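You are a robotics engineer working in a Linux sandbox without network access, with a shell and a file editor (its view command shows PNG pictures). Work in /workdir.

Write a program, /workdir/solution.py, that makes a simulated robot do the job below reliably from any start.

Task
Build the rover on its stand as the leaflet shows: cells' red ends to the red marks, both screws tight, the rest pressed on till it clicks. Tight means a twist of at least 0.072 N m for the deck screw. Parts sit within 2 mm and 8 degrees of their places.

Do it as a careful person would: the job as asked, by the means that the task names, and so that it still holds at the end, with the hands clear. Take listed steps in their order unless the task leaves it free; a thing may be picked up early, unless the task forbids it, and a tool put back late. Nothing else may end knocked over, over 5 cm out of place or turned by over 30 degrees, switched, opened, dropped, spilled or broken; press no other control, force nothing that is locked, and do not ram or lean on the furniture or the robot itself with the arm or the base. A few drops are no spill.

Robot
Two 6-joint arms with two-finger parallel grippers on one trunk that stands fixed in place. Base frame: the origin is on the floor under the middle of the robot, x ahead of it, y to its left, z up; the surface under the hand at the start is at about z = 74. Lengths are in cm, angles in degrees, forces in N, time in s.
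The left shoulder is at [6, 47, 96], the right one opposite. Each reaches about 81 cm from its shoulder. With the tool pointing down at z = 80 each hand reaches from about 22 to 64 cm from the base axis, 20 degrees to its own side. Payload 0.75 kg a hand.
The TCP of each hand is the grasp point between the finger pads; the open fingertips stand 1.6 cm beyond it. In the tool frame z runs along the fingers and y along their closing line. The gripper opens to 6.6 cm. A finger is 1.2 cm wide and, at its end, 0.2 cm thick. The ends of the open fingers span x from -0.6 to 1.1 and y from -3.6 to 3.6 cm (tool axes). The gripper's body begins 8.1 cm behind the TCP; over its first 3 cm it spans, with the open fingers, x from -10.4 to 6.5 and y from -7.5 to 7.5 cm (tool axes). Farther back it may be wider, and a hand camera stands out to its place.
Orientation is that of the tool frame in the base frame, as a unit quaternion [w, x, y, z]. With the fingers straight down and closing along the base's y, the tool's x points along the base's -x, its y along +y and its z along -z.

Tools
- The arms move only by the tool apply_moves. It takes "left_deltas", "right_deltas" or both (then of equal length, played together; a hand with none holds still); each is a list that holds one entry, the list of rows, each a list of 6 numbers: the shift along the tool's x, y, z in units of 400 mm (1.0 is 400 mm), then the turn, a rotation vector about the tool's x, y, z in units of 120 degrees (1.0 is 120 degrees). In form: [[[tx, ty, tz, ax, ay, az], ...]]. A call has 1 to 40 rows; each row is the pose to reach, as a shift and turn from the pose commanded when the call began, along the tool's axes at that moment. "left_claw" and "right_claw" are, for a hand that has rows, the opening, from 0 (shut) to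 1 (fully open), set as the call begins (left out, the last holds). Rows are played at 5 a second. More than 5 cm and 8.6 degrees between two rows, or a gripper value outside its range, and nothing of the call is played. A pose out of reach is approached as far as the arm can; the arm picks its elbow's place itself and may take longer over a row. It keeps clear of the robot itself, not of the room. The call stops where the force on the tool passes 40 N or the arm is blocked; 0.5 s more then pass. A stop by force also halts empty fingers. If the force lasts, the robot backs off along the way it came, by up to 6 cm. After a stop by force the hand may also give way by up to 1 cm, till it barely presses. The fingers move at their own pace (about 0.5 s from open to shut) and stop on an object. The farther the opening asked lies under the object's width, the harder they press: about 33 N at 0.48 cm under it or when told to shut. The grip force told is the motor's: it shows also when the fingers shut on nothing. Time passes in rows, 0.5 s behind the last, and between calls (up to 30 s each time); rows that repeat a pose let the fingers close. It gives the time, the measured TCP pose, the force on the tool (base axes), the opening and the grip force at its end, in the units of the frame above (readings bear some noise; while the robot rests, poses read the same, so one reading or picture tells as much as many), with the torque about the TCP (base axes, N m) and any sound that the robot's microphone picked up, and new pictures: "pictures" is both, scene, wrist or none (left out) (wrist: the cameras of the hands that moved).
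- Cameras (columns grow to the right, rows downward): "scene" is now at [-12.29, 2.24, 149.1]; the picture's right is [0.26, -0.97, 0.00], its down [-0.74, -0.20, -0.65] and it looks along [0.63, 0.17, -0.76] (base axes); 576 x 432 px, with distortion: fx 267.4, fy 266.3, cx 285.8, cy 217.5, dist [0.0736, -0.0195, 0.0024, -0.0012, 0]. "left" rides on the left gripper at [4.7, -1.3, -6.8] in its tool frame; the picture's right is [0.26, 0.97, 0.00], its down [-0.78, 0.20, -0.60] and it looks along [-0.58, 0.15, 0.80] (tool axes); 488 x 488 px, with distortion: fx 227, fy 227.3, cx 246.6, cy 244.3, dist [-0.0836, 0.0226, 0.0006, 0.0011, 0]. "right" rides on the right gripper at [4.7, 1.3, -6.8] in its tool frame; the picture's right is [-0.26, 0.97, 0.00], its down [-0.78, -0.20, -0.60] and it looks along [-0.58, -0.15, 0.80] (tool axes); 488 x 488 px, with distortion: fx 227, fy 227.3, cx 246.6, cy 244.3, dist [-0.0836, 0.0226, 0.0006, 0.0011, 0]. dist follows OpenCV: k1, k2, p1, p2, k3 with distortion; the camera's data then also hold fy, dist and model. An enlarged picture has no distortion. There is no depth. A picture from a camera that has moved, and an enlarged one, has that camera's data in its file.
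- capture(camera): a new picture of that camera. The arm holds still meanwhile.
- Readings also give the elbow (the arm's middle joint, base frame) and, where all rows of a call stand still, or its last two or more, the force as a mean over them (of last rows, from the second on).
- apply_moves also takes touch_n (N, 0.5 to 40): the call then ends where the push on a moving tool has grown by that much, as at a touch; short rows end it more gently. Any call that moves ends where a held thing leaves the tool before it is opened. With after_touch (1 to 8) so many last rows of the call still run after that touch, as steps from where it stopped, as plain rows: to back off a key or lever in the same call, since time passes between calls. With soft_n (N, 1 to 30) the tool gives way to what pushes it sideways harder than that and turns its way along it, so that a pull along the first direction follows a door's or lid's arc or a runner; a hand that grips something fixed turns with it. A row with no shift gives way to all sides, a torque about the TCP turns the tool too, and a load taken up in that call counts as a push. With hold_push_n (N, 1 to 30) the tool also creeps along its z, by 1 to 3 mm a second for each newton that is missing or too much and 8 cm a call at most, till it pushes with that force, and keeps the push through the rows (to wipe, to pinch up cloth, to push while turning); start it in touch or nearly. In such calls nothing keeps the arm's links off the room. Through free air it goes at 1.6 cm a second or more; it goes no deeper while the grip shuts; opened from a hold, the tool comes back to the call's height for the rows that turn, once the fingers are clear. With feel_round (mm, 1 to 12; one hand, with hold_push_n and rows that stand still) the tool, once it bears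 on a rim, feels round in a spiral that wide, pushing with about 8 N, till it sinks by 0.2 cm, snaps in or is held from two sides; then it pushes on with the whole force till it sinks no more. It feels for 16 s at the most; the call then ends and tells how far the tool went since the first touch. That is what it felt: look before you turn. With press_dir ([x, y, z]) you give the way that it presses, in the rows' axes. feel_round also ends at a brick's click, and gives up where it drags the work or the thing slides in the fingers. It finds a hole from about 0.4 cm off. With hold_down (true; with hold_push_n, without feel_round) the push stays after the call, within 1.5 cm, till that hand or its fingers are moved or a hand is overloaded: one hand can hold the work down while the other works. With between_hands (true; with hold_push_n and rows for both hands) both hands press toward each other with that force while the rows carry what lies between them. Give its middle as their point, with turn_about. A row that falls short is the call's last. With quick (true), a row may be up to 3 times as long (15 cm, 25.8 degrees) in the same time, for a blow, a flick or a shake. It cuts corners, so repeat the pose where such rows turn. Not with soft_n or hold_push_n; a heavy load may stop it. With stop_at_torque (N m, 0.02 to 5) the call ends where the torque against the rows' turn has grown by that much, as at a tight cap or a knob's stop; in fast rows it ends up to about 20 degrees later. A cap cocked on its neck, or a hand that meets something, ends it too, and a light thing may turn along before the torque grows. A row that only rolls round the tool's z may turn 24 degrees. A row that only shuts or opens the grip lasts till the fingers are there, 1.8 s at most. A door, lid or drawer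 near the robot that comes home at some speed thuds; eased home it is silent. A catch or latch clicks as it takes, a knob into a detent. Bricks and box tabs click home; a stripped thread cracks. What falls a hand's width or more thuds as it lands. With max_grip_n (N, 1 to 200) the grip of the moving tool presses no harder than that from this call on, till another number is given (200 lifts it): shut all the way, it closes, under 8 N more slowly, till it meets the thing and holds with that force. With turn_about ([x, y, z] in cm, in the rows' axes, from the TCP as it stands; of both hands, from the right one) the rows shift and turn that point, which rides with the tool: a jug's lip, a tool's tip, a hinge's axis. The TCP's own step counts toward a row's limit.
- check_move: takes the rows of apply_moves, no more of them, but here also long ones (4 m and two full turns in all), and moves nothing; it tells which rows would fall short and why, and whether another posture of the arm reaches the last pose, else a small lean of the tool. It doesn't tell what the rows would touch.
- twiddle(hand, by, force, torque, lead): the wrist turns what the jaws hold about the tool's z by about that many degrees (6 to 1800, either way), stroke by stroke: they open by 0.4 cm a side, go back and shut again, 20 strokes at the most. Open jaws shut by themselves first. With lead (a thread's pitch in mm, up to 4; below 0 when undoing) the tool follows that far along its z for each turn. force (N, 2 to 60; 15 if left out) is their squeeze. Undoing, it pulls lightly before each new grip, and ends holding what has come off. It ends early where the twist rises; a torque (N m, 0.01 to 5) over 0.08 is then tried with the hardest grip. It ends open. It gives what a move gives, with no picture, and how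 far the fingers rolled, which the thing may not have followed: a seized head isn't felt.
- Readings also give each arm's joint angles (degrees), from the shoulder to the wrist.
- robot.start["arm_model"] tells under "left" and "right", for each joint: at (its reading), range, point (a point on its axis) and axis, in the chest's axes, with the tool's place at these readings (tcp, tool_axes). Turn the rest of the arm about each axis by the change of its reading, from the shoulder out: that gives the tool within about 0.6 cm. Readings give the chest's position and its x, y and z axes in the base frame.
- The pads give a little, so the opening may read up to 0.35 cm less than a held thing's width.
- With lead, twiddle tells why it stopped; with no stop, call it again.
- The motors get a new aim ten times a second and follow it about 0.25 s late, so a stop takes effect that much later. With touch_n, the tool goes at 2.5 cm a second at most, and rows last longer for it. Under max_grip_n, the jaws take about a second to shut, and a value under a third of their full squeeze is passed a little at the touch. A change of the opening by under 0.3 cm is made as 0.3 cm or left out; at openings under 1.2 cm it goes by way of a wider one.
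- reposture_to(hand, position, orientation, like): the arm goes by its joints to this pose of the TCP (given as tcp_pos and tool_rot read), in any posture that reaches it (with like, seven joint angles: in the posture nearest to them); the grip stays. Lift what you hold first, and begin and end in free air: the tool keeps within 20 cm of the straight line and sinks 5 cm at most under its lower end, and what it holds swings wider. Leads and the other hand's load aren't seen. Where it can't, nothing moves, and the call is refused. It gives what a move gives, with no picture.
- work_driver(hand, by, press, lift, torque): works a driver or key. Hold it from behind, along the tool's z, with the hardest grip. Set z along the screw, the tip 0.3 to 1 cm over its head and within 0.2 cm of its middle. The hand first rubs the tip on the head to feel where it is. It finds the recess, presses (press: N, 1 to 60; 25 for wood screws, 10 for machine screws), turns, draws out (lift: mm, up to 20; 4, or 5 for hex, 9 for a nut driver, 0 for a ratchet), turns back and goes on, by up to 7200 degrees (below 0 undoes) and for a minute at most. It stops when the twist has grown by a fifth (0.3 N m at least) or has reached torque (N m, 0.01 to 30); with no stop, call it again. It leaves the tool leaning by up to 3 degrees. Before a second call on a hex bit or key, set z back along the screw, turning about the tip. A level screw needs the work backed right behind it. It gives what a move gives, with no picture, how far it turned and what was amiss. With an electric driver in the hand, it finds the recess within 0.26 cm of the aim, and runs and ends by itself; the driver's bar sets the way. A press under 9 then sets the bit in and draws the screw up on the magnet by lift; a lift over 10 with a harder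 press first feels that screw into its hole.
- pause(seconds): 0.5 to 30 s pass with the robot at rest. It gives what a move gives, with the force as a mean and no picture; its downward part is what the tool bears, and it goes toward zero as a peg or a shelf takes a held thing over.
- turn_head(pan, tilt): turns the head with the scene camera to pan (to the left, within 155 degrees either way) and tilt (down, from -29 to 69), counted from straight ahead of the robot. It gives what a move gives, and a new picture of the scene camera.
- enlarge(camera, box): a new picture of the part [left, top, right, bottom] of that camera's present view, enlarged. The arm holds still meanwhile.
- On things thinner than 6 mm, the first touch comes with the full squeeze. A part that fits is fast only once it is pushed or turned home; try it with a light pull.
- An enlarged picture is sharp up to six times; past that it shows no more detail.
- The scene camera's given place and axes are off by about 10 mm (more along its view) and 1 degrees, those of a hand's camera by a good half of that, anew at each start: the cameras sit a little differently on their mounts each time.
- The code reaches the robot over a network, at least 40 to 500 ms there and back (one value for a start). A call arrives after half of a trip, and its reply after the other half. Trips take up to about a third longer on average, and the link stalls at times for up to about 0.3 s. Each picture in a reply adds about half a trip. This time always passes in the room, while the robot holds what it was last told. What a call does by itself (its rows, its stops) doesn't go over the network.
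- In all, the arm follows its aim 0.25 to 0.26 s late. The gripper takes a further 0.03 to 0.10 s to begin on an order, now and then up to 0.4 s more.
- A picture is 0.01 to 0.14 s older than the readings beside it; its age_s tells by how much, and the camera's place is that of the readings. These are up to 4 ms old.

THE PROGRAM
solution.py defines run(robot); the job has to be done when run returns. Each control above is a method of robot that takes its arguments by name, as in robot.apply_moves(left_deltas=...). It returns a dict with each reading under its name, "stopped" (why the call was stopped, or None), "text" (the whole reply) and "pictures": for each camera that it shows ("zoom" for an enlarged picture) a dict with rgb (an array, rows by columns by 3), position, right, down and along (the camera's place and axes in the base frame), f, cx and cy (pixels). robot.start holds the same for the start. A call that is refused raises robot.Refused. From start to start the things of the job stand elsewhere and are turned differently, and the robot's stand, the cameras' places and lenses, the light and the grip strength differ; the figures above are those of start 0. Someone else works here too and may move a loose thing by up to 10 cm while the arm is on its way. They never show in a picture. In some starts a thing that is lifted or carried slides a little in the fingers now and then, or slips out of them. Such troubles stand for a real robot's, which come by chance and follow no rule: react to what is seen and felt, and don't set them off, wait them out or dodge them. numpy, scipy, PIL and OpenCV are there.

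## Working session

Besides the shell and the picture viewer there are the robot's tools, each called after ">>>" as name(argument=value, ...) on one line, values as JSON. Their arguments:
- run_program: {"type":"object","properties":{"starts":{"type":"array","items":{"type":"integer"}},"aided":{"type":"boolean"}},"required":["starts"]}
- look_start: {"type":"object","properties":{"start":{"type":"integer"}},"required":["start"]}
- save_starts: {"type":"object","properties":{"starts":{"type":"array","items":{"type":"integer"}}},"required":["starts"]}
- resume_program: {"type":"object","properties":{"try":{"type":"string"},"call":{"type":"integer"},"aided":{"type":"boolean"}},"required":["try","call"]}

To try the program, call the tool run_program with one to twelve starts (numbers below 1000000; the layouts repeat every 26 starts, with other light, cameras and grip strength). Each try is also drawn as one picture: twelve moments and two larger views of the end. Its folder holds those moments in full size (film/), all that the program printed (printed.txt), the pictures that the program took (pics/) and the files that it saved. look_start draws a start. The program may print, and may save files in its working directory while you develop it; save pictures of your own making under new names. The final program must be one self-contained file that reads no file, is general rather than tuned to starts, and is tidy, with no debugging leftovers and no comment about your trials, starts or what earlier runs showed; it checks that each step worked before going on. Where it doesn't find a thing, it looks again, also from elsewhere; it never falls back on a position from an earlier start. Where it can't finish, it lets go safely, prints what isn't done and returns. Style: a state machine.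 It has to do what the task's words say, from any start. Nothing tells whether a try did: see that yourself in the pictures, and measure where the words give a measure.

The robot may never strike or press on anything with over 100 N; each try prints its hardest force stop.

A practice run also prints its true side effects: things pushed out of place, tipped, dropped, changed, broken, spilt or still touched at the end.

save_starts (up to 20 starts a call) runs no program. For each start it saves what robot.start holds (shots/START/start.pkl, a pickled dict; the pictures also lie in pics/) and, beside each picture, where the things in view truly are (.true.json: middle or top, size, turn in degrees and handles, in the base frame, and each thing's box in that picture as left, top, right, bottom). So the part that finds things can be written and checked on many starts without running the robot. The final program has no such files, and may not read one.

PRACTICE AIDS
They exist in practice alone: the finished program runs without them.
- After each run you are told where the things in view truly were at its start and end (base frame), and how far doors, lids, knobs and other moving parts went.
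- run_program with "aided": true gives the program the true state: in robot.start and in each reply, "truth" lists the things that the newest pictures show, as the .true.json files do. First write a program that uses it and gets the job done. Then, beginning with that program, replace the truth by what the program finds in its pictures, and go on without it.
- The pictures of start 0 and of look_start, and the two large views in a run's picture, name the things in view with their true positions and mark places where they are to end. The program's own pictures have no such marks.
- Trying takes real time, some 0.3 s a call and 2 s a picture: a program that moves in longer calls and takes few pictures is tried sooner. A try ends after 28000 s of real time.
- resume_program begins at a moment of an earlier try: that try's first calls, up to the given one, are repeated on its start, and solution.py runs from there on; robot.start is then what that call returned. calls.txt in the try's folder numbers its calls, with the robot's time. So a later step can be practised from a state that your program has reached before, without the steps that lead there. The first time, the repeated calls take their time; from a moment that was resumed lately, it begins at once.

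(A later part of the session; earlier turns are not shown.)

View /workdir/v/a.png

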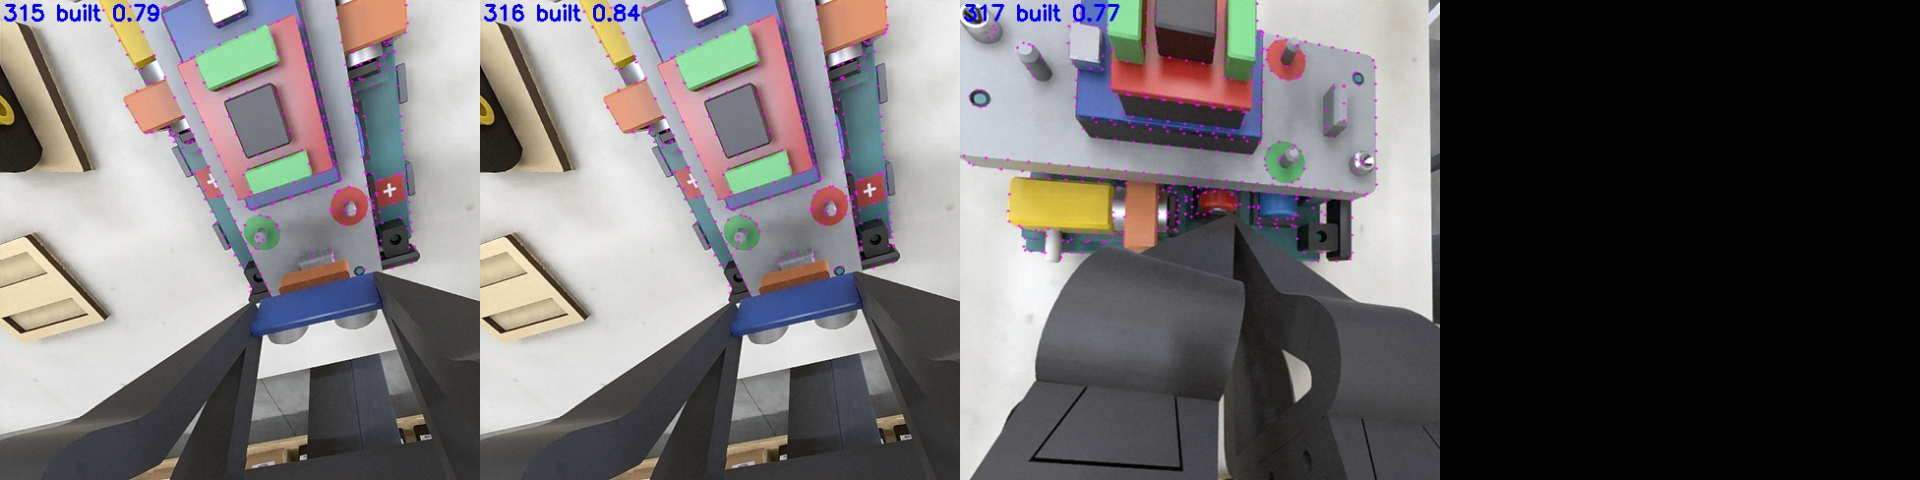

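```bash
cd /workdir && ls src dev | head -150 && wc -l src/* && cat dev/mk.sh && ls runs | tail -8
```

```text
dev:
antenna.pkl
b.sh
bumper.pkl
bundle.py
carved.pkl
cell.pkl
chassis.pkl
chassis2.pkl
ck.py
clip.pkl
controller.pkl
core.py
d.py
deck.pkl
dome.pkl
e1.py
e10.py
e11.py
e12.py
e13.py
e14.py
e15.py
e16.py
e17.py
e18.py
e19.py
e2.py
e20.py
e21.py
e22.py
e3.py
e4.py
e5.py
e50.py
e51.py
e6.py
e60.py
e61.py
e62.py
e7.py
e8.py
e9.py
ed.py
end.py
finger.pkl
geom.py
hook.py
k.py
k2.py
lg.py
m_chassis.py
m_driver.py
m_driver2.py
m_finger.py
m_finger2.py
m_parts.py
m_parts2.py
m_stand.py
m_stand2.py
m_stand3.py
mk.sh
motor.pkl
mt.py
n.sh
o.py
p1.py
p2.py
p3.py
p4.py
rf.py
s.py
screw.pkl
screws.pkl
shapes.py
shield.pkl
sonar.pkl
stations.pkl
t1.py
t10.py
t11.py
t12.py
t13.py
t14.py
t15.py
t16.py
t17.py
t18.py
t19.py
t2.py
t20.py
t21.py
t22.py
t23.py
t24.py
t25.py
t26.py
t27.py
t28.py
t29.py
t3.py
t30.py
t31.py
t32.py
t33.py
t34.py
t35.py
t36.py
t37.py
t38.py
t39.py
t4.py
t40.py
t41.py
t42.py
t43.py
t44.py
t45.py
t46.py
t47.py
t5.py
t50.py
t51.py
t52.py
t53.py
t54.py
t55.py
t56.py
t57.py
t58.py
t59.py
t6.py
t60.py
t61.py
t62.py
t63.py
t64.py
t65.py
t66.py
t67.py
t68.py
t69.py
t7.py
t70.py
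t71.py
t72.py
t8.py
t80.py
t81.py
t82.py
   178 src/a_core.py
   167 src/b_geom.py
   212 src/c_shapes.py
   444 src/d_vision.py
   322 src/e_arm.py
   445 src/f_bench.py
   577 src/g_plan.py
   798 src/h_job.py
  3143 total
#!/bin/bash
# mk.sh [dev files...] -> solution.py
cd /workdir; cat src/*.py $(for f in "$@"; do echo dev/$f.py; done) > solution.py; python3 -c "import ast;ast.parse(open('solution.py').read())" && wc -l solution.py
067_start68
067_start70
067_start74
067_start95
068_start128
068_start82
068_start90
068_start96
```

```bash
cd /workdir && cat src/f_bench.py
```

```text
# ---------------------------------------------------------------- the bench

class Thing:
    def __init__(self, kind, t, shape=None, margin=0.0):
        self.kind, self.pose, self.shape, self.margin = kind, t, shape or SHAPES[kind], margin
        self.inspected, self.perched, self.vetted, self.driven, self.shifts = False, False, False, False, 0

    @property
    def centre(self):
        return apply(self.pose, self.shape.centre)

    @property
    def points(self):
        return apply(self.pose, self.shape.hull)


class Spheres:
    """A shape that is made of spheres, to keep clear of."""

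    def __init__(self, centres, radii):
        self.centres, self.radii = centres, radii
        self.points = np.vstack([centres - radii[:, None], centres + radii[:, None]])

    def distance(self, points):
        return (cdist(points, self.centres) - self.radii).min(1)


def obstacles(arm, joints, opening=None):
    """An arm and its load at some joints, as things for the other arm to keep clear of."""
    centres, radii = arm.spheres(joints, opening, False)
    load = [Thing(arm.load.kind, arm.tips(joints) @ arm.held(), margin=0.5)] if arm.load else []
    return [Thing("arm", np.eye(4), Spheres(centres, radii + 0.7))] + load


def drawn(things):
    return [(thing.shape, thing.pose) for thing in things]


def gaps(things, centres, radii=0.0, most=3.0):
    """How far spheres (..., 3) are from the nearest of the things."""
    flat, radii = centres.reshape(-1, 3), np.broadcast_to(radii, centres.shape[:-1]).ravel()
    out = np.full(len(flat), most)
    for thing in things:
        points = apply(thing.pose, thing.shape.points)
        near = np.arange(len(flat))
        for axis, low, high in zip(range(3), points.min(0), points.max(0)):
            near = near[abs(flat[near, axis] - (low + high) / 2) - thing.margin < (high - low) / 2 + radii[near] + out[near]]
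        if len(near):
            distances = thing.shape.distance(apply(inv(thing.pose), flat[near]))
            out[near] = np.minimum(out[near], distances - radii[near] - thing.margin)
    return out.reshape(centres.shape[:-1])


def sweep(arm, start, goal):
    """The joints on a way between two postures: straight for the tool if the arm can do that."""
    joints = np.linspace(start, goal, int(abs(goal - start) @ [0.6, 0.6, 0.4, 0.25, 0.25, 0.15]) + 3)
    tools = forward(arm.hand, joints)
    tools[:, :3, 3] = np.linspace(tools[0, :3, 3], tools[-1, :3, 3], len(tools))
    straight = inverse(arm.hand, tools)
    least = min(0, joint_margin(start), joint_margin(goal)) - 0.01
    feasible = joint_margin(straight).min() > least and abs(np.diff(straight, axis=0)).max() < 6
    return straight if feasible and not overtaxes(arm, straight) else joints


def overtaxes(arm, path):
    """Whether a path asks an overloaded shoulder to rise."""
    return np.minimum(np.diff(path[:, 1]), 0) @ arm.overloaded(path[:-1]) < -0.3


def reliefs(joints):
    """Postures near one that overloads the shoulder: the elbow raises the hand, and the wrist swings it in."""
    return [(*joints[:2], joints[2] - rise, roll, pitch, joints[5] + joints[3] - roll) for rise in (3, 6, 10)
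            for roll, pitch in [joints[3:5], *itertools.product((-90, 90), (45, 65, 85, 105))]]


GRIP_DOUBTS, WATCH_DOUBTS, SLID_DOUBTS = np.array([(0.15, 0.04, 0.15, 1.5, 4, 1.5), (0.25, 0.1, 0.25, 2, 6, 2),
                                                   (0.6, 0.04, 0.6, 3, 18, 3)])
ASKEW = 1.5  # degrees


class Bench:
    """What is known about the things on the bench, and how the arms get round them."""

    def __init__(self, robot):
        self.robot, self.scene, self.eye = robot, Camera(robot, "scene"), None
        self.arms = [Arm(robot, hand) for hand in HANDS]
        self.arms[1].partner, self.arms[0].partner = self.arms
        self.fixtures = self.body()
        self.loose, self.fitted, self.built, self.outline, self.holder, self.driver = [], [], None, None, None, None
        self.random, self.calibrated, self.askew, self.driver_home = np.random.default_rng(0), False, None, None

    @property
    def rover(self):
        return self.fitted[0].pose

    def body(self):
        """The robot's own trunk, where the arms' bases have turned out to be."""
        bases = [arm.base(arm.state) for arm in self.arms]
        return [Thing("platform", shift(*np.mean([base[:3, 3] for base in bases], 0)), margin=3.2)] + [
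            Thing("turret", base @ shift(*SHOULDER[hand]), margin=2.2) for base, hand in zip(bases, HANDS)]

    def hiding(self, arm):
        """What of the arms may hide things from a hand's camera."""
        return arm.hiding() + ([] if arm.partner.parked else arm.partner.hiding())

    def things(self, without=()):
        return [thing for thing in self.fixtures + self.fitted + self.loose if thing not in without]

    def lumps(self):
        return [thing for thing in self.fixtures if thing.kind == "lump"]

    def add_lump(self, over, x, y):
        """Notes a low thing on the table, which stretches so far to the sides under a pose."""
        place = shift(*over[:2, 3], TABLE_TOP) @ spin(0, 0, rotvec(over)[2])
        self.fixtures.append(Thing("lump", place, Shape(box((-x, x), (-y, y), (0, 1.2), "wood")), -0.2))

    def inside(self, places):
        """How far places lie within the part of the table on which the job is laid out."""
        return -(places[..., :2] @ self.outline[:, :2].T + self.outline[:, 2]).max(-1)

    @staticmethod
    def allowed(places):
        return (places[:, 0] > 17) & (places[:, 0] < 80) & (abs(places[:, 1]) < 70)

    def overview(self):
        """One large view of the bench, put together from enlarged pictures of the scene camera."""
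        focal, centre, image = 1200.0, np.array([1020.0, 620.0]), np.zeros((1000, 2040, 3), np.float32)

        def spread_out(picture, slopes):
            source = np.float32(slopes * picture["f"] + [picture["cx"] - 0.5, picture["cy"] - 0.5])
            return cv2.remap(picture["rgb"], source, None, cv2.INTER_CUBIC, borderMode=cv2.BORDER_REPLICATE)

        whole = self.scene.enlarged((np.array([(0, 0), (2040, 1000)]) - centre) / focal)
        for left, top in itertools.product(range(0, 2040, 510), range(0, 1000, 334)):
            tile = image[top:top + 334, left:left + 510]
            slopes = (np.dstack(np.meshgrid(*map(np.arange, tile.shape[1::-1]))) + [left, top] - centre) / focal
            picture = self.scene.enlarged(np.array([slopes[y, x] - 0.02 * np.array([2 * x + 1, 2 * y + 1])
                                                    for x in (0, -1) for y in (0, -1)]))
            tile[:] = spread_out(picture, slopes)
            tile *= np.median((spread_out(whole, slopes[::4, ::4]).sum(2) + 1.0) / (tile[::4, ::4].sum(2) + 1))
        view = View(image, focal, centre, camera_pose(picture) if self.eye is None else self.eye)
        (left, top), (right, bottom) = view.pixels([(62, 30, TABLE_TOP), (32, -15, TABLE_TOP)]).astype(int)
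        middle = image[top:bottom, left:right]
        self.scene.tint = table_tint(middle)
        view.image = image * np.float32(balanced(middle, self.scene.tint).mean((0, 1)) / middle.mean((0, 1)))
        return view

    def best_of(self, view, kind, guess_lists, reach, spread, least):
        fits = [locate(view, SHAPES[kind], guesses, reach, spread, drawn(self.things())) for guesses in guess_lists]
        best = max(filter(None, fits), key=lambda fit: fit.score, default=None)
        if not best or best.score < least:
            raise Trouble(f"the {kind} is not in sight")
        return best.pose

    def find_station(self, view):
        """Finds the chassis, levels the view by it, and finds the things that stay where they are."""
        del self.fixtures[3:], self.fitted[:]
        height = TABLE_TOP + PLATE_HEIGHT
        places = seeds(view, "teal", 9, height, drawn(self.things()), self.allowed, 4)
        seen = self.best_of(view, "chassis", [
            [shift(*place + (view.eye[:3, 3] - place) * nearer) @ spin(0, 0, yaw) for yaw in range(-110, -69, 5)
             for nearer in (-0.03, 0, 0.03)] for place in places], 5, (3, 3, 3, 1, 1, 3), 0.6)
        place = view.ground(view.pixels(seen[None, :3, 3]), height)[0]
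        rover = shift(*place) @ spin(0, 0, rotvec(seen)[2])
        self.eye = view.eye = rover @ inv(seen) @ view.eye
        self.add_to_rover(Thing("chassis", rover))
        self.fixtures.append(Thing("stand", rover))
        self.fixtures.append(Thing("leaflet", self.best_of(view, "leaflet", [
            [rover @ shift(x, y, -PLATE_HEIGHT) @ spin(0, 0, yaw) for yaw in range(-28, 29, 4)]
            for x in (-9, 0, 9) for y in (19, 28)], 7, (3, 3, 0.3, 0.5, 0.5, 3), 0.1)))
        places = seeds(view, "red", 7, TABLE_TOP + 18, drawn(self.things()), lambda p: p[:, 0] < 80, 3)
        holder = self.best_of(view, "driver in holder", [yawed("holder", [np.eye(4)], place, 8) for place in places],
                              4, (3, 3, 0.3, 0.5, 0.5, 10), 0.5)
        self.holder, self.driver = Thing("holder", holder), Thing("driver", holder @ IN_HOLDER)
        self.fixtures += [self.holder, self.driver]

    def candidates(self, view, kind, count, rests, least, hiding=()):
        """Up to so many parts of a kind that a view shows and that are not known yet, the likeliest first."""
        small = kind == "screw"
        solid_things = [thing for thing in self.things() if thing.kind != "lump" or small]
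        fits, found = [], []

        def allowed(places):
            return self.allowed(places) & (gaps(solid_things, places) > (0.9 if small else -9))

        for fit in search(view, kind, rests, drawn(self.things()) + list(hiding), allowed, count + 14):
            part = Thing(kind, laid(kind, fit.pose))
            seen = view.pixels(apply(fit.pose, part.shape.centre[None]))
            part.pose[:3, 3] += view.ground(seen, part.centre[2])[0] - part.centre
            if fit.score > least and gaps(solid_things, part.points).min() > (0.5 if small else -0.5):
                fits.append((fit.score, part))
                found = []
                for score, other in sorted(fits, key=lambda pair: -pair[0]):
                    if all(norm(other.centre - rival.centre) > 1 for _, rival in found):
                        found.append((score, other))
                if not small and sum(score > 0.8 for score, _ in found) >= count:
                    break
        return [part for _, part in found[:count]]

    def perched_candidates(self, view, kind, hiding):
        """Parts of a kind that a view shows lying anyhow, on the table or on other things, the likeliest first."""
        shape, things, eye = SHAPES[kind], self.things(), view.eye[:3, 3]
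        others, found, leaflet = drawn(things) + hiding, [], [thing for thing in things if thing.kind == "leaflet"]
        flat = np.array(yawed(kind, RESTS[kind], (0, 0), 5))[:, :3, :3]
        tipped = Rotation.from_rotvec(self.random.normal(0, 0.25, (400, 3))).as_matrix() @ self.random.choice(flat, 400)
        turns = np.vstack([tipped, Rotation.random(300, self.random).as_matrix()])
        outlines = (shape.hull - shape.centre) @ np.swapaxes(turns, 1, 2)
        for place in seeds(view, LOOKS[kind][0], patch_size(shape), TABLE_TOP, others, self.allowed, 3, True):
            centres = place + np.arange(0, 14, 0.3)[:, None] * unit(eye - place)
            points = centres[:, None, None] + outlines[:, ::2]
            sunk = np.minimum(gaps(things, points, most=0.1), points[..., 2] - TABLE_TOP).min(2) < -0.15
            lowest = np.minimum(len(centres) - sunk[::-1].argmax(0), len(centres) - 1) * sunk.any(0)
            guesses = [pose(rot, centres[k] - rot @ shape.centre) for rot, k in zip(turns, lowest)]
            fit = locate(view, shape, guesses, 0.3 + 0.6 * shape.radius, (2, 2, 1, 15, 15, 15), others, 12)
            if (fit and fit.score > 0.5 and fit.share > 0.3 and gaps(leaflet, apply(fit.pose, shape.centre)) > 1.5
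                    and not explained(view, shape, fit.pose, others)):
                found.append((fit.score, Thing(kind, fit.pose)))
                found[-1][1].perched = True
        return [part for _, part in sorted(found, key=lambda pair: -pair[0])]

    def missing(self, kind):
        return KIT[kind] - sum(thing.kind == kind for thing in self.things() + [arm.load for arm in self.arms if arm.load])

    def survey(self, view):
        """Finds the loose parts afresh."""
        self.loose = []
        self.fixtures = [thing for thing in self.fixtures if thing.kind != "lump"]
        for rests, least in ((USUAL_RESTS, 0.6), (RESTS, 0.52)):
            for kind in KIT:
                if kind == "bumper" and rests is USUAL_RESTS:
                    self.fixtures += [Thing("lump", np.eye(4), shape, -0.2)
                                      for shape in lumps(view, drawn(self.things()), self.allowed)]
                if self.missing(kind) > 0:
                    self.loose += self.candidates(view, kind, self.missing(kind), rests[kind], least)
        for part in self.loose:
            if part.kind == "deck" and part.centre[2] > TABLE_TOP + 1.3:  # it hides the rest on which it lies
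                self.add_lump(part.pose, 1.9, 5.5)
        if self.outline is None:
            edges = table_edges(view, self.rover[:3, 3], np.array([thing.centre for thing in self.loose + self.fixtures[3:7]]))
            self.outline = np.vstack([ConvexHull(np.vstack([thing.points[:, :2] for thing in self.things()[3:]])).equations,
                                      edges + 4.5 * EZ])

    def room(self, arm, joints, opening=None, without=()):
        """The least distance of an arm, at joints (..., 6), from the table, the things and the other arm."""
        other, (centres, radii) = arm.partner, arm.spheres(joints, opening)
        things = self.things(without) + ([] if other.parked else obstacles(other, other.joints))
        return np.minimum(gaps(things, centres, radii, 4.0), centres[..., 2] - radii - TABLE_TOP).min(-1)

    def route(self, arm, goal, opening=None):
        """Paths that lead an arm to a posture, clear of everything; a load is kept low and over the table."""
        if joint_margin(goal) < -2:
            raise Trouble(f"the {arm.hand} arm can't reach")
        ends = np.array([arm.joints, goal])
        end_room, end_places = self.room(arm, ends, opening), arm.tips(ends)[:, :3, 3]

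        def spare(joints, wanted):
            away = np.linalg.norm(arm.tips(joints)[:, None, :3, 3] - end_places, axis=2)
            near_ends = (end_room - 0.15 + away * np.maximum(0.15, 0.035 * away)).min(1)
            return self.room(arm, joints, opening) - np.minimum(wanted, near_ends)

        lifted = [arm.solve(shift(0, 0, up) @ tips) for tips in arm.tips(ends) for up in (2, 5, 10)]
        leaning = [q - (0, lean, 0, 0, 0, 0) for q in np.linspace(*ends, 5) for lean in (3, 7, 13, 21, 32)]
        stray = ends[0] + self.random.random((60, 6)) * (goal - ends[0]) + self.random.normal(
            (0, -12, 0, 0, 0, 0), (10, 12, 15, 25, 20, 25), (60, 6))
        ways = np.vstack([lifted, leaning, stray, *map(reliefs, ends[arm.overloaded(ends)])])
        ways = ways[joint_margin(ways) > 2]
        for wanted in (3.0, 2.0, 1.0, 0.3):
            nodes = np.vstack([ends, ways[spare(ways, wanted) > 0]])
            places = arm.tips(nodes)[:, :3, 3]
            costs = np.linalg.norm(places[:, None] - places, axis=2) + 0.1 * abs(nodes[:, None] - nodes).sum(2) + 2
            if arm.load:
                costs[:, 2:] += np.maximum(places[2:, 2] - end_places[:, 2].max(), 0) + 20 * (self.inside(places[2:]) < 0)
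            queue, reached = [(0.0, 0.0, [0])], {}
            for _ in range(400):
                while queue and queue[0][2][-1] in reached:
                    heapq.heappop(queue)
                if not queue:
                    break
                _, spent, trail = heapq.heappop(queue)
                last = trail[-1]
                path = sweep(arm, nodes[trail[-2]], nodes[last]) if last else None
                if last and ((wanted > 0.3 and overtaxes(arm, path)) or spare(path, wanted).min() < 0):
                    continue
                reached[last] = path
                if last == 1:
                    return [reached[k] for k in trail[1:]]
                for k in set(range(len(nodes))) - set(reached):
                    heapq.heappush(queue, (spent + costs[last, k] + costs[k, 1], spent + costs[last, k], trail + [k]))
        raise Trouble(f"there is no free way for the {arm.hand} arm")

    def go(self, arm, joints, opening=None):
        widest = arm.opening if opening is None else max(opening, arm.opening)
        paths = self.route(arm, joints, widest)
        arm.parked = False
        arm.follow(paths, opening=opening, room=lambda path: self.room(arm, path, widest))

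    def park(self, arm):
        """Takes an arm out of the way and out of the scene camera's sight."""
        rest = inverse(arm.hand, shift(32, SHOULDER[arm.hand][1] * 50 / 47, 112) @ spin(0, 180, 0))
        if not arm.parked and self.fitted:
            self.go(arm, rest)
        elif not arm.parked:
            arm.follow([sweep(arm, arm.joints, rest)])
        if not arm.in_step:
            arm.renew_aim()
        arm.parked = True

    def viewpoints(self, arm, point, distances, tilts=(0, 20, 40, 55)):
        """Free postures in which the fingers point at a place from some way off."""
        turns = [spin(0, 0, way) @ spin(0, 180 - tilt, 0) @ spin(0, 0, roll) for tilt in tilts
                 for way in range(0, 360 if tilt else 1, 30) for roll in range(0, 360, 30)]
        joints = arm.solve(np.array([shift(*point) @ t @ shift(0, 0, -d) for t in turns for d in distances]))
        joints = joints[(joint_margin(joints) > 8) & (joints[:, 2] > 30)]
        return joints[self.room(arm, joints) > 2.5]

    def go_and_face(self, arm, point, distances, like=None):
        """Brings a hand's camera to bear on a point, in a posture like a given one."""
        joints = self.viewpoints(arm, point, distances)
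        if not len(joints):
            raise Trouble(f"the {arm.hand} arm can't get a view")
        like = arm.joints if like is None else like
        self.go(arm, joints[(np.linalg.norm(joints - like, axis=1) + 100 * arm.tips(joints)[:, 2, 2]).argmin()])

    def see_fingers(self, arm, opening):
        """Learns how a hand's camera sits from where it shows the fingertips at some opening. True if it shows them."""
        arm.set_opening(opening)
        (shape, tips), eye = arm.fingers()[0], arm.eye()

        def predict(state):
            return eye @ inv(arm.lens(state))

        view, sight = arm.camera.look(eye, apply(tips, shape.points), 1.0), unit((tips - eye)[:3, 3])
        fit = locate(view, shape, [shift(*sight * way) @ tips for way in sorted(np.arange(-2, 2.1, 0.5), key=abs)], 1.0,
                     2 * arm.spread(predict, shape.centre) + np.diag([0.01] * 3 + [0.1] * 3), arm.fingers()[1:], 6, True)
        if not fit or fit.score < 0.65:
            return False
        arm.learn(predict, fit.pose, fit.information, shape.centre, (0.03, 0.5))
        return True

    def see(self, arm, shape, predict, points, hiding, least, view=None, vet=None):
        """Finds a shape whose pose depends on what is known of an arm, and learns from it. Gives the fit, or None."""
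        expected, size = predict(arm.state), 0.8 if shape is SHAPES["bit"] else shape.radius
        spread = 2 * arm.spread(predict, shape.centre) + np.diag([0.03] * 3 + [0.3] * 3)
        reach = min(2 * np.sqrt(np.trace(spread[:3, :3])), 5)
        view = view or arm.camera.look(arm.eye(), points, min(reach, 3))
        fit = None
        for count, tries in ((6, 3), (24, 8)):
            steps = [np.zeros(6), *self.random.multivariate_normal(np.zeros(6), spread, count)]
            found = locate(view, shape, [nudged(expected, apply(expected, shape.centre), step) for step in steps],
                           reach, spread, hiding, tries, True)
            fit = max(filter(None, (fit, found)), key=lambda some: some.score, default=None)
            if fit and fit.score > (0.68 if shape is self.built else 0.78):
                break
        if vet:
            vet(view, fit)
        if fit and shape is self.built and path_lengths(np.array([expected, fit.pose]), 0.22, 0.8)[0] < 1:
            least -= 0.14 if fit.share > 0.3 else 0.08
        if not fit or fit.score < least:
            return None
        sight = np.r_[apply(fit.pose, shape.centre) - view.eye[:3, 3], 0, 0, 0] * 0.025 / size
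        noise = np.linalg.inv(fit.information + 1e-4 * np.eye(6)) + np.outer(sight, sight)
        arm.learn(predict, fit.pose, np.linalg.inv(noise), shape.centre, (0.012, 0.08 + 2.5 / size ** 2))
        return fit

    def see_rover(self, arm, view=None):
        """Learns where an arm is from a view of the rover, unless that turns out to sit askew."""
        eye, rover, hiding = arm.eye(), self.rover, self.hiding(arm) + drawn(self.loose)

        def vet(view, fit):
            if not self.calibrated or (fit and fit.score > 0.56 and angle_between(fit.pose[:3, 2], EZ) < ASKEW):
                return
            for reach, yaws in ((0.8, [0]), (2.4, (0, -5, 5, -10, 10))):
                guesses = [rover @ spin(x, y, z) for z, x, y in itertools.product(yaws, (0, -3, 3), (0, -3, 3))]
                fit = locate(view, self.built, guesses, reach, (0.4 * reach,) * 2 + (0.4, 4, 4, 2 * reach), hiding, 6, True)
                if fit and fit.score > 0.6 and fit.share > 0.2:
                    if angle_between(fit.pose[:3, 2], EZ) > ASKEW:
                        self.askew = fit.pose
                        raise Trouble("the rover sits askew on its stand")
                    return arm.shaken(rover[:3, 3], 3 * reach)

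        return self.see(arm, self.built, lambda state: eye @ inv(arm.eye(state)) @ rover, apply(rover, self.built.hull),
                        hiding, 0.56, view, vet)

    def see_load(self, arm, doubts):
        """Learns how the load sits in the fingers."""
        eye, shape = arm.eye(), arm.load.shape
        arm.carry(arm.load, arm.held(), doubts)
        return self.see(arm, shape, lambda state: eye @ inv(arm.lens(state)) @ arm.held(state),
                        apply(arm.tips() @ arm.held(), shape.hull), arm.fingers() + drawn(self.things()),
                        0.6 if arm.load.kind == "screw" else 0.42)

    def see_bit(self, arm):
        """Learns where the tip of the driver is in the fingers."""
        eye, driver = arm.eye(), arm.tips() @ arm.held()
        return self.see(arm, SHAPES["bit"], lambda state: eye @ inv(arm.lens(state)) @ arm.held(state),
                        apply(driver, SHAPES["bit"].hull), arm.fingers() + [(SHAPES["handle"], driver)], 0.7)

    def watch_load(self, arm, view):
        """Learns where the load is, or the tip of the driver, from a view of the other hand's camera."""
        shape, least, hiding = arm.load.shape, 0.6, arm.fingers() + arm.partner.fingers() + drawn(self.things())
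        if arm.load is self.driver:
            shape, least, hiding = SHAPES["bit"], 0.72, hiding + [(SHAPES["handle"], arm.tips() @ arm.held())]
        return self.see(arm, shape, lambda state: arm.tips(None, state) @ arm.held(state), None, hiding, least, view)

    def see_part(self, arm, part, reach):
        """Finds a loose part anew within a reach of where it was; a wide reach allows for any turn. True if it is there."""
        eye, shape, kind = arm.eye(), part.shape, part.kind
        view = arm.camera.look(eye, part.points, reach + 0.4)
        propped = kind in PROPPED or (kind == "cell" and gaps(self.lumps(), part.points).min() < 0.2)
        guesses, toppled, slope = [part.pose], [], 10 if part.perched else 6 if propped else 1.5
        if reach > 1 and not part.perched:
            for t in yawed(kind, RESTS[kind], part.centre, 10 if shape.radius > 4 else 15):
                (guesses if angle_between(t[2, :3], laid(kind, part.pose)[2, :3]) < 5 else toppled).append(t)
        others, spread = arm.hiding() + drawn(self.things([part])), (reach, reach, 0.3 + 0.4 * part.perched, slope, slope, 10)
        fit, rival = (some and locate(view, shape, some, reach, spread, others, 6) for some in (guesses, toppled))
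        fit = rival if rival and (not fit or rival.score > fit.score + 0.05) else fit
        if not fit or fit.score < (0.55 if kind == "screw" else 0.48) or fit.share < 0.25 or (
                part.perched and explained(view, shape, fit.pose, others)):
            return False
        mirror = fit.pose @ spin(0, 180, 0)
        if kind == "motor" and abs(mirror[2, 2]) > 0.7 and shaft_sign(view, mirror) > shaft_sign(view, fit.pose) + 1:
            fit.pose = mirror
            if reach <= 1:
                part.pose, part.inspected = mirror, False
                return False
        seen, rest = inv(eye) @ fit.pose, laid(kind, fit.pose)
        part.perched &= path_lengths(np.array([rest, fit.pose]), 0.4, 8)[0] > 1
        if part.perched or propped:
            part.pose = untwisted(kind, fit.pose, part.pose)
        else:
            doubt = np.diag(np.square([30, 30, 1.0 if kind == "screw" else 0.08, 1.5, 1.5, 90]))
            doubt += np.linalg.inv(fit.information + 1e-4 * np.eye(6))
            arm.learn(lambda state: eye @ inv(arm.eye(state)) @ rest, fit.pose, np.linalg.inv(doubt), shape.centre)
            part.pose = laid(kind, arm.eye() @ seen)
            ray = apply(arm.eye() @ seen, shape.centre) - arm.eye()[:3, 3]
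            part.pose[:3, 3] += arm.eye()[:3, 3] + ray * (part.centre[2] - arm.eye()[2, 3]) / ray[2] - part.centre
        part.inspected = True
        return True

    def add_to_rover(self, part):
        self.fitted.append(part)
        self.built = Shape([piece for thing in self.fitted if thing.kind != "screw"
                            for piece in moved(inv(self.rover) @ thing.pose, SOLIDS[thing.kind])])
```

```bash
cd /workdir && sed -n 1,400p src/h_job.py
```

```text
# ---------------------------------------------------------------- the job

MEDIUM, CREEP = (1.2, 4.0), (0.3, 2.0)
PUSHES, MOST_FORCE = (8, 13, 16, 20, 24, 27), 35  # N
DRIVING_PUSHES = (4, 8, 12, 12, 12, 12, 15, 15, 15)
STIRS = (0.07, 0.13, 0.19)  # cm
PATIENCE = 10  # failures in a row


class Search:
    """Where, across its way, a fit may really be; every try that catches makes its surroundings less likely."""

    PLACES = np.array(list(itertools.product(np.linspace(-0.4, 0.4, 41), repeat=2)))

    def __init__(self, way, scale=1.0):
        self.across, self.scale = normals(way), scale
        self.chances = (1 + (self.PLACES ** 2).sum(1) / 0.16 ** 2) ** -2

    def best(self):
        return self.scale * self.PLACES[ndimage.gaussian_filter(self.chances.reshape(41, 41), 3).argmax()] @ self.across

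    def missed(self, offset):
        self.chances *= 1 - 0.68 * np.exp(-((self.PLACES - self.across @ offset / self.scale) ** 2).sum(1) / 0.16 ** 2)


class Job:
    """A state machine: each state is a method that does one step, checks it, and gives the next state."""

    def __init__(self, robot):
        self.robot, self.bench, self.todo = robot, Bench(robot), list(SEATS)
        self.arm, self.plan, self.failures, self.shunned = self.bench.arms[0], None, 0, []
        self.last_seen, self.sought, self.undone, self.grip_width = {}, [], [], 0
        self.slack_screws, self.mirages, self.placed, self.search = [], [], None, None
        self.watches, self.rounds, self.retries, self.hidden = 0, 0, 0, None

    def run(self, state=None):
        state = state or self.survey
        while state:
            try:
                state = state()
            except (Trouble, self.robot.Refused, ValueError, IndexError) as trouble:
                print(f"{state.__name__}: {trouble}")
                self.failures += 1
                state = self.recover if self.failures < PATIENCE + 3 else self.abandon if self.failures < PATIENCE + 5 else None
        self.undone += ["a screw is not tight"] * len(self.slack_screws)
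        if self.bench.driver and self.bench.driver.perched:
            self.undone.append("the driver is not back in its holder")
        for line in self.undone + [f"the {seat.kind} is not fitted" for seat in self.todo]:
            print("Not done:", line)

    def use(self, arm):
        """Makes an arm the one at work; the other is parked."""
        self.bench.park(arm.partner)
        self.arm = arm
        return arm

    def face(self, point, distances):
        """Brings the nearer hand's camera to bear on a point. Gives the arm, or None if neither can do that."""
        bench = self.bench
        for arm in sorted(bench.arms, key=lambda arm: norm(SHOULDER[arm.hand] - point) + 15 * arm.parked):
            if len(bench.viewpoints(arm, point, distances)):
                bench.go_and_face(self.use(arm), point, distances)
                return arm
        return None

    def lose(self, part):
        self.last_seen[part.kind] = part.centre
        self.bench.loose = [other for other in self.bench.loose if other is not part]

    def survey(self):
        bench = self.bench
        for arm in bench.arms:
            bench.park(arm)
        self.robot.turn_head(pan=0, tilt=52)
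        view = bench.overview()
        bench.find_station(view)
        bench.survey(view)
        return self.calibrate

    def calibrate(self):
        """Each arm learns its errors from views of its fingers and of the chassis, then checks the parts on its side."""
        bench = self.bench
        for arm in bench.arms:
            self.use(arm)
            middle = bench.rover[:3, 3]
            sightings = sum(bench.see_fingers(arm, opening) for opening in (2.0, 3.5, FULL_OPENING))
            bench.go_and_face(arm, middle, (14, 18))
            if sightings < 3 and sightings + sum(bench.see_fingers(arm, opening) for opening in (1.0, 3.0, FULL_OPENING)) < 2:
                raise Trouble(f"the {arm.hand} hand's camera does not show the fingers")
            postures, visited = bench.viewpoints(arm, middle, (9, 13)), []
            for _ in range(10):
                if bench.see_rover(arm):
                    visited.append(arm.joints)
                if len(visited) == 6:
                    break
                apart = np.linalg.norm(postures[:, None] - np.array(visited + [arm.joints]), axis=2).min(1)
                best = (np.minimum(apart, 80) - 0.2 * np.linalg.norm(postures - arm.joints, axis=1)).argmax()
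                bench.go(arm, postures[best])
                postures = np.delete(postures, best, 0)
            if len(visited) < 3:
                raise Trouble(f"the {arm.hand} hand's camera does not show the chassis")
            self.inspect([part for part in bench.loose if (part.centre[1] > 0) == (arm.hand == "left")], arm)
        bench.fixtures[:3], bench.calibrated = bench.body(), True
        return self.choose

    def inspect(self, parts, arm=None):
        """Takes a close look at parts, and strikes off those that aren't there."""
        bench, distances = self.bench, (10, 14, 18)
        while parts := [part for part in parts if not part.inspected and part in bench.loose]:
            part = min(parts, key=lambda part: norm(part.centre - self.arm.tips()[:3, 3]))
            if arm and len(bench.viewpoints(arm, part.centre, distances)):
                bench.go_and_face(arm, part.centre, distances)
            elif arm or not self.face(part.centre, distances):
                self.lose(part)
                continue
            for other in parts:
                x, y, z = apply(inv(self.arm.eye()), other.centre)
                if other is part or (np.hypot(x, y) < 0.7 * z and z < 24):
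                    bench.see_part(self.arm, other, 2.5)
            if not part.inspected:
                self.lose(part)

    def later_obstacles(self, part):
        """What will be on the bench when a part's turn comes."""
        bench, kinds = self.bench, [seat.kind for seat in self.todo]
        earlier = self.todo[:kinds.index(part.kind) + kinds.count(part.kind) - 1]
        gone = [other for other in bench.loose if other.kind in kinds[:kinds.index(part.kind)]]
        return bench.things(gone) + [Thing(seat.kind, bench.rover @ seat.pose) for seat in earlier]

    def choose(self):
        """Decides what comes next: to find a missing part, to shift one that will be hard to get at, or to fit one."""
        self.rounds += 1
        hopeless = self.failures >= PATIENCE or self.rounds > 4 * PATIENCE
        if self.arm.load is self.bench.driver:
            if hopeless or self.retries < 0:
                return self.return_driver
            return self.lay_driver if self.hidden else self.drive if self.slack_screws else self.return_driver
        if hopeless or not self.todo:
            return self.take_driver if self.bench.driver.perched and not hopeless else self.finish
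        if self.placed:
            return self.check
        bench, seat = self.bench, self.todo[0]
        if self.slack_screws and seat.kind != "screw" and self.failures < PATIENCE - 2:
            return self.take_driver
        self.inspect(bench.loose)
        for kind in (other.kind for other in self.todo):
            if bench.missing(kind) > 0 and (kind == seat.kind or kind not in self.sought):
                self.sought.append(kind)
                return self.hunt
        for part in bench.loose:
            if not part.vetted and part.shifts < 2 and part.kind in (other.kind for other in self.todo):
                cost = pick_cost(bench, part, self.later_obstacles(part))
                if cost > AWKWARD:
                    self.plan = shift_plan(bench, part)
                    if self.plan.cost + 2 < cost:
                        return self.pick
                part.vetted = True
        parts = [part for part in bench.loose if part.kind == seat.kind]
        parts = [part for part in parts if part.perched] or parts
        self.plan = best_plan(bench, parts, seat, self.shunned)
        if (self.plan.cost == np.inf or self.failures > 3) and hidden_by_driver(bench, parts[0]):
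            self.hidden, parts[0].vetted = parts[0], False
            return self.take_driver
        if self.plan.cost == np.inf:
            self.mirages += [parts[0].centre] * (self.failures % 3 > 0)
            self.lose(parts[0])
            raise Trouble(f"there is no way to bring the {seat.kind} to its place")
        return self.pick

    def hunt(self):
        """Looks for a missing part: where it was last, then from the head, then all over the table with the hands."""
        bench, kind = self.bench, self.sought[-1]

        def confirmed(candidates):
            for part in candidates:
                known = self.mirages + [other.centre for other in bench.loose if other.kind == kind]
                if any(norm(part.centre - place) < 1.5 for place in known):
                    continue
                bench.loose.append(part)
                self.inspect([part])
                if part in bench.loose:
                    return True
            return False

        def scan(place):
            arm = self.face(place, (14, 18))
            if not arm:
                return False
            view = arm.camera.look(arm.eye(), place[None], 11)
            return (confirmed(bench.candidates(view, kind, 2, RESTS[kind], 0.55, arm.fingers()))
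                    or confirmed(bench.perched_candidates(view, kind, arm.fingers())))

        def from_the_head():
            for arm in bench.arms:
                bench.park(arm)
            return confirmed(bench.candidates(bench.overview(), kind, 3, RESTS[kind], 0.5))

        last = self.last_seen.get(kind, apply(bench.rover, 10 * EY)) * [1, 1, 0] + (TABLE_TOP + 2) * EZ
        grid = np.array(list(itertools.product(range(26, 72, 14), range(-63, 64, 14), [TABLE_TOP + 1])), float)
        grid = sorted(grid[bench.inside(grid) > -8], key=lambda place: norm(place - last))
        if scan(last) or from_the_head() or any(map(scan, grid)):
            self.sought = [other for other in self.sought if other != kind]
        elif kind == self.todo[0].kind:
            self.mirages = []
            raise Trouble(f"the {kind} is nowhere to be seen")
        return self.choose

    def touch_table(self, tips, part):
        """Lowers the fingertips from near a pose onto the table, and learns their height from that.

        With that height changes the place at which the line of sight to a part meets the table."""
        arm, sight = self.arm, part.centre - self.arm.eye()[:3, 3]
        down = shift(0, 0, -over_table(tips, arm.opening)) @ tips
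        arm.slide(shift(0, 0, -0.15) @ down, CREEP, free=False)
        arm.push(down, 0 * EZ, -3 * EZ, np.zeros(3), 2)
        note('  touch', over_table(arm.tips(), arm.opening).round(2))
        before = arm.tips()
        arm.touches(lambda state: arm.tips(None, state), np.zeros(3), -EZ, over_table(before, arm.opening))
        change = (arm.tips() - before)[:3, 3]
        part.pose = shift(*change - sight * change[2] / min(sight[2], -0.2 * norm(sight))) @ part.pose

    def pick(self):
        bench, plan, arm, part = self.bench, self.plan, self.use(self.plan.arm), self.plan.part
        tips = part.pose @ plan.pick
        self.shunned.append(plan.grasp)
        bench.go(arm, arm.solve(backed(tips, way_in(tips))), plan.opening)
        part.inspected = False
        for share in (0.35, 0):
            if not bench.see_part(arm, part, 0.8) and not part.inspected:
                raise Trouble(f"the {part.kind} is not where it was")
            tips = part.pose @ plan.pick
            arm.slide(backed(tips, share * way_in(tips)), MEDIUM if share else SLOW)
        if norm((tips - arm.tips())[:3, 3]) > 0.9:
            raise Trouble(f"the hand can't get at the {part.kind}")
        arm.settle(tips, (0.1, 1))
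        arm.relax()
        slippery = part.kind == "screw" or (part.kind in ROUND and not plan.width)
        for _ in range(3 if slippery and over_table(tips, arm.opening) < 0.4 else 0):
            self.touch_table(tips, part)
            bench.see_part(arm, part, 0.5)
            tips = part.pose @ plan.pick
            note('  off', (tips - arm.tips())[:3, 3])
            if abs((tips - arm.tips())[:2, 3] @ unit(tips[:2, 0])) < 0.15:
                break
            arm.slide(shift(0, 0, 0.4) @ arm.tips())
            arm.settle(shift(0, 0, 0.15) @ tips)
        part.inspected = False
        arm.grip(firmly=bool(plan.width))
        if part.perched and arm.opening < 0.1:
            self.mirages.append(part.centre)
            self.lose(part)
        if not (-0.4 < arm.opening - plan.width < 0.15 if plan.width else arm.opening > 0.15):
            raise Trouble(f"the grip on the {part.kind} is {arm.opening} cm wide, which doesn't fit")
        self.shunned.pop()
        arm.carry(part, shift(*(inv(arm.tips()) @ tips)[:3, 3] * [1, 0, 1]) @ inv(plan.grasp))
        self.grip_width, self.retries = arm.opening, 1
        bench.loose.remove(part)
        arm.slide(shift(0, 0, 2.5) @ arm.tips(), (0.8, 3))
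        return self.carry if plan.width else self.set_down

    def sees_load(self):
        """Finds how the part sits in the fingers, where it may have slid. False if that doesn't show."""
        return any(self.bench.see_load(self.arm, doubts) for doubts in (GRIP_DOUBTS, SLID_DOUBTS))

    def see_load(self):
        if not self.sees_load():
            raise Trouble(f"the {self.arm.load.kind} can't be made out in the fingers")

    def carry(self):
        """Brings the part over its goal; if the way it is held doesn't allow for that goal, another is planned."""
        bench, arm, seat = self.bench, self.arm, self.todo[0]

        def lead_in():
            return bench.rover[:3, :3] @ seat.way * (seat.stroke + 1.5) if self.plan.direct else -2.5 * EZ

        self.sees_load()
        self.watches, self.search = 0, Search(bench.rover[:3, :3] @ seat.way)
        for _ in range(3):
            tips = self.plan.goal @ inv(arm.held())
            if hand_costs(arm, tips, arm.opening + RELEASE_SLACK, bench.things(), lead_in(), HELD_GIVE, RELEASE_SLACK) == np.inf:
                self.shunned.append(self.plan.grasp)
                self.plan = best_plan(bench, [arm.load], seat, self.shunned)
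                if self.plan.cost == np.inf:
                    raise Trouble(f"the {seat.kind}, as it is held, can't be brought anywhere")
            if not self.plan.direct:
                return self.set_down
            before = arm.held()
            bench.go(arm, arm.solve(backed(self.plan.goal @ inv(before), lead_in())))
            if not self.sees_load():
                return self.watch
            if path_lengths(np.array([before, arm.held()]), 0.3, 4)[0] < 1:
                return self.insert
        raise Trouble(f"the {seat.kind} does not stay put in the fingers")

    def release(self, slack):
        """Opens the fingers a little and draws the hand back."""
        arm = self.arm
        arm.relax()
        if arm.shut and arm.opening > 0.2:
            arm.set_opening(arm.opening + slack + 0.1)
        arm.carry(None)
        tips = arm.tips()
        arm.slide(backed(tips, way_in(tips)), MEDIUM)

    def set_down(self):
        """Puts the part down on the table."""
        bench, arm, part, plan = self.bench, self.arm, self.arm.load, self.plan
        bench.go(arm, arm.solve(shift(0, 0, 2.5) @ plan.goal @ inv(arm.held())))
        if plan.width:
            self.sees_load()
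        arm.slide(shift(0, 0, -0.05) @ plan.goal @ inv(arm.held()), free=False)
        note('  down', (arm.tips() @ arm.held() - plan.goal)[2, 3].round(2))
        if (arm.tips() @ arm.held() - plan.goal)[2, 3] > 0.6 and self.failures < PATIENCE // 2:
            bench.add_lump(shift(*apply(plan.goal, part.shape.centre)), 3, 3)
            self.retries = 0
            raise Trouble(f"something lies where the {part.kind} was to be put")
        part.pose = laid(part.kind, arm.tips() @ arm.held())
        part.perched, part.vetted, part.shifts = False, bool(plan.width), part.shifts + (not plan.width)
        bench.loose.append(part)
        self.release(PICK_SLACK)
        bench.see_part(arm, part, 1.5)
        return self.choose

    def look_at_rover(self, arm, points):
        """Finds the rover anew, which may have slid on its stand, in a close view of some points. Gives the view."""
        bench, view = self.bench, arm.camera.look(arm.eye(), points, 2.5)
        arm.shaken(bench.rover[:3, 3])
        if not bench.see_rover(arm, view) and not bench.see_rover(arm):
            raise Trouble("the rover can't be made out")
        view.eye = arm.eye()
        return view

    def land(self, arm, tips, way):
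        """Sets shut fingertips on the rover, from a little way off."""
        self.look_at_rover(arm, apply(self.bench.rover, self.bench.built.hull))
        arm.settle(backed(tips, 0.8 * way), (0.1, 1))
        arm.slide(tips, CREEP, free=False)

    def steady(self, tips, place, force):
        """Has the other hand hold the rover down, which would tip on its stand when pressed at a place. True if it does."""
        bench, arm, helper = self.bench, self.arm, self.arm.partner
        hold, firmness = holding_pose(bench, arm, [arm.tips(), tips], arm.opening + RELEASE_SLACK, place, force)
        note('  hold', round(firmness), firmness and apply(inv(bench.rover), hold[:3, 3]), firmness and round(angle_between(hold[:3, 2], -EZ)))
        if hold is None or self.failures >= 6:
            return False
        bench.go(helper, helper.solve(backed(hold, -2 * EZ)), 0)
        self.land(helper, hold, -EZ)
        helper.bear_down(hold, firmness)
        return True

    def lift_off(self):
        """Lifts the hand that held the rover down."""
        helper = self.arm.partner
        if not helper.parked and self.bench.room(helper, helper.joints) < 1:
            helper.relax()
            helper.slide(shift(0, 0, 2) @ helper.tips(), MEDIUM)

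    def ease_off(self):
        self.lift_off()
        self.bench.park(self.arm.partner)

    def press(self, seat, tips, point, play=np.inf):
        """Pushes harder and harder on a point of the fingertips' frame, and rocks the part, till there is a sound.

        The push leans against any drift to the side. False if a light one leaves the point short by more than some play."""
        arm, rover = self.arm, self.bench.rover[:3, :3]
        way, pivot, start = rover @ seat.way, apply(tips, point), apply(arm.tips(), point)
        force = PUSHES[0] * rover @ seat.thrust
        arm.push(tips, 0 * force, force, point)
        report(self, PUSHES[0])
        if "snap" not in arm.heard and (pivot - apply(arm.tips(), point)) @ way > play:
            return False
        felt = 0
        for size in PUSHES[1:]:
            size = size if felt < MOST_FORCE - 5 else force @ way
            for rock in [0 * EZ] + (seat.rocks(size) + [0 * EZ] if size > PUSHES[1] else []):
                drift, felt = apply(arm.tips(), point) - start, max(felt, norm(arm.force))
                if "snap" in arm.heard or "pop" in arm.heard or norm(drift) > 0.7 or felt > MOST_FORCE:
                    return True
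                before, force = force, size * rover @ seat.thrust - np.clip(20 * (drift - way * (drift @ way)), -4, 4)
                arm.push(nudged(tips, pivot, np.r_[0, 0, 0, rover @ rock]), before, force, point, 2 if rock.any() else 4)
                if "snap" in arm.heard or not rock.any(): report(self, size)
            felt = max(felt, norm(arm.force))
        return True

    def lower(self, goal, way, stroke, look, search, tries):
        """Lowers the load along a way into a fit. Where it catches, stirs it round; then lifts it, looks and tries again.

        Yields the pose meant for the fingertips whenever the load seems to have gone in."""
        arm, kind = self.arm, self.arm.load.kind
        middle = arm.load.shape.bounds.mean((0, 1)) * (kind != "driver")

        def tips(short):
            return shift(*aside - way * short) @ goal @ inv(arm.held())

        def carried(state):
            return arm.tips(None, state) @ arm.held(state)
```

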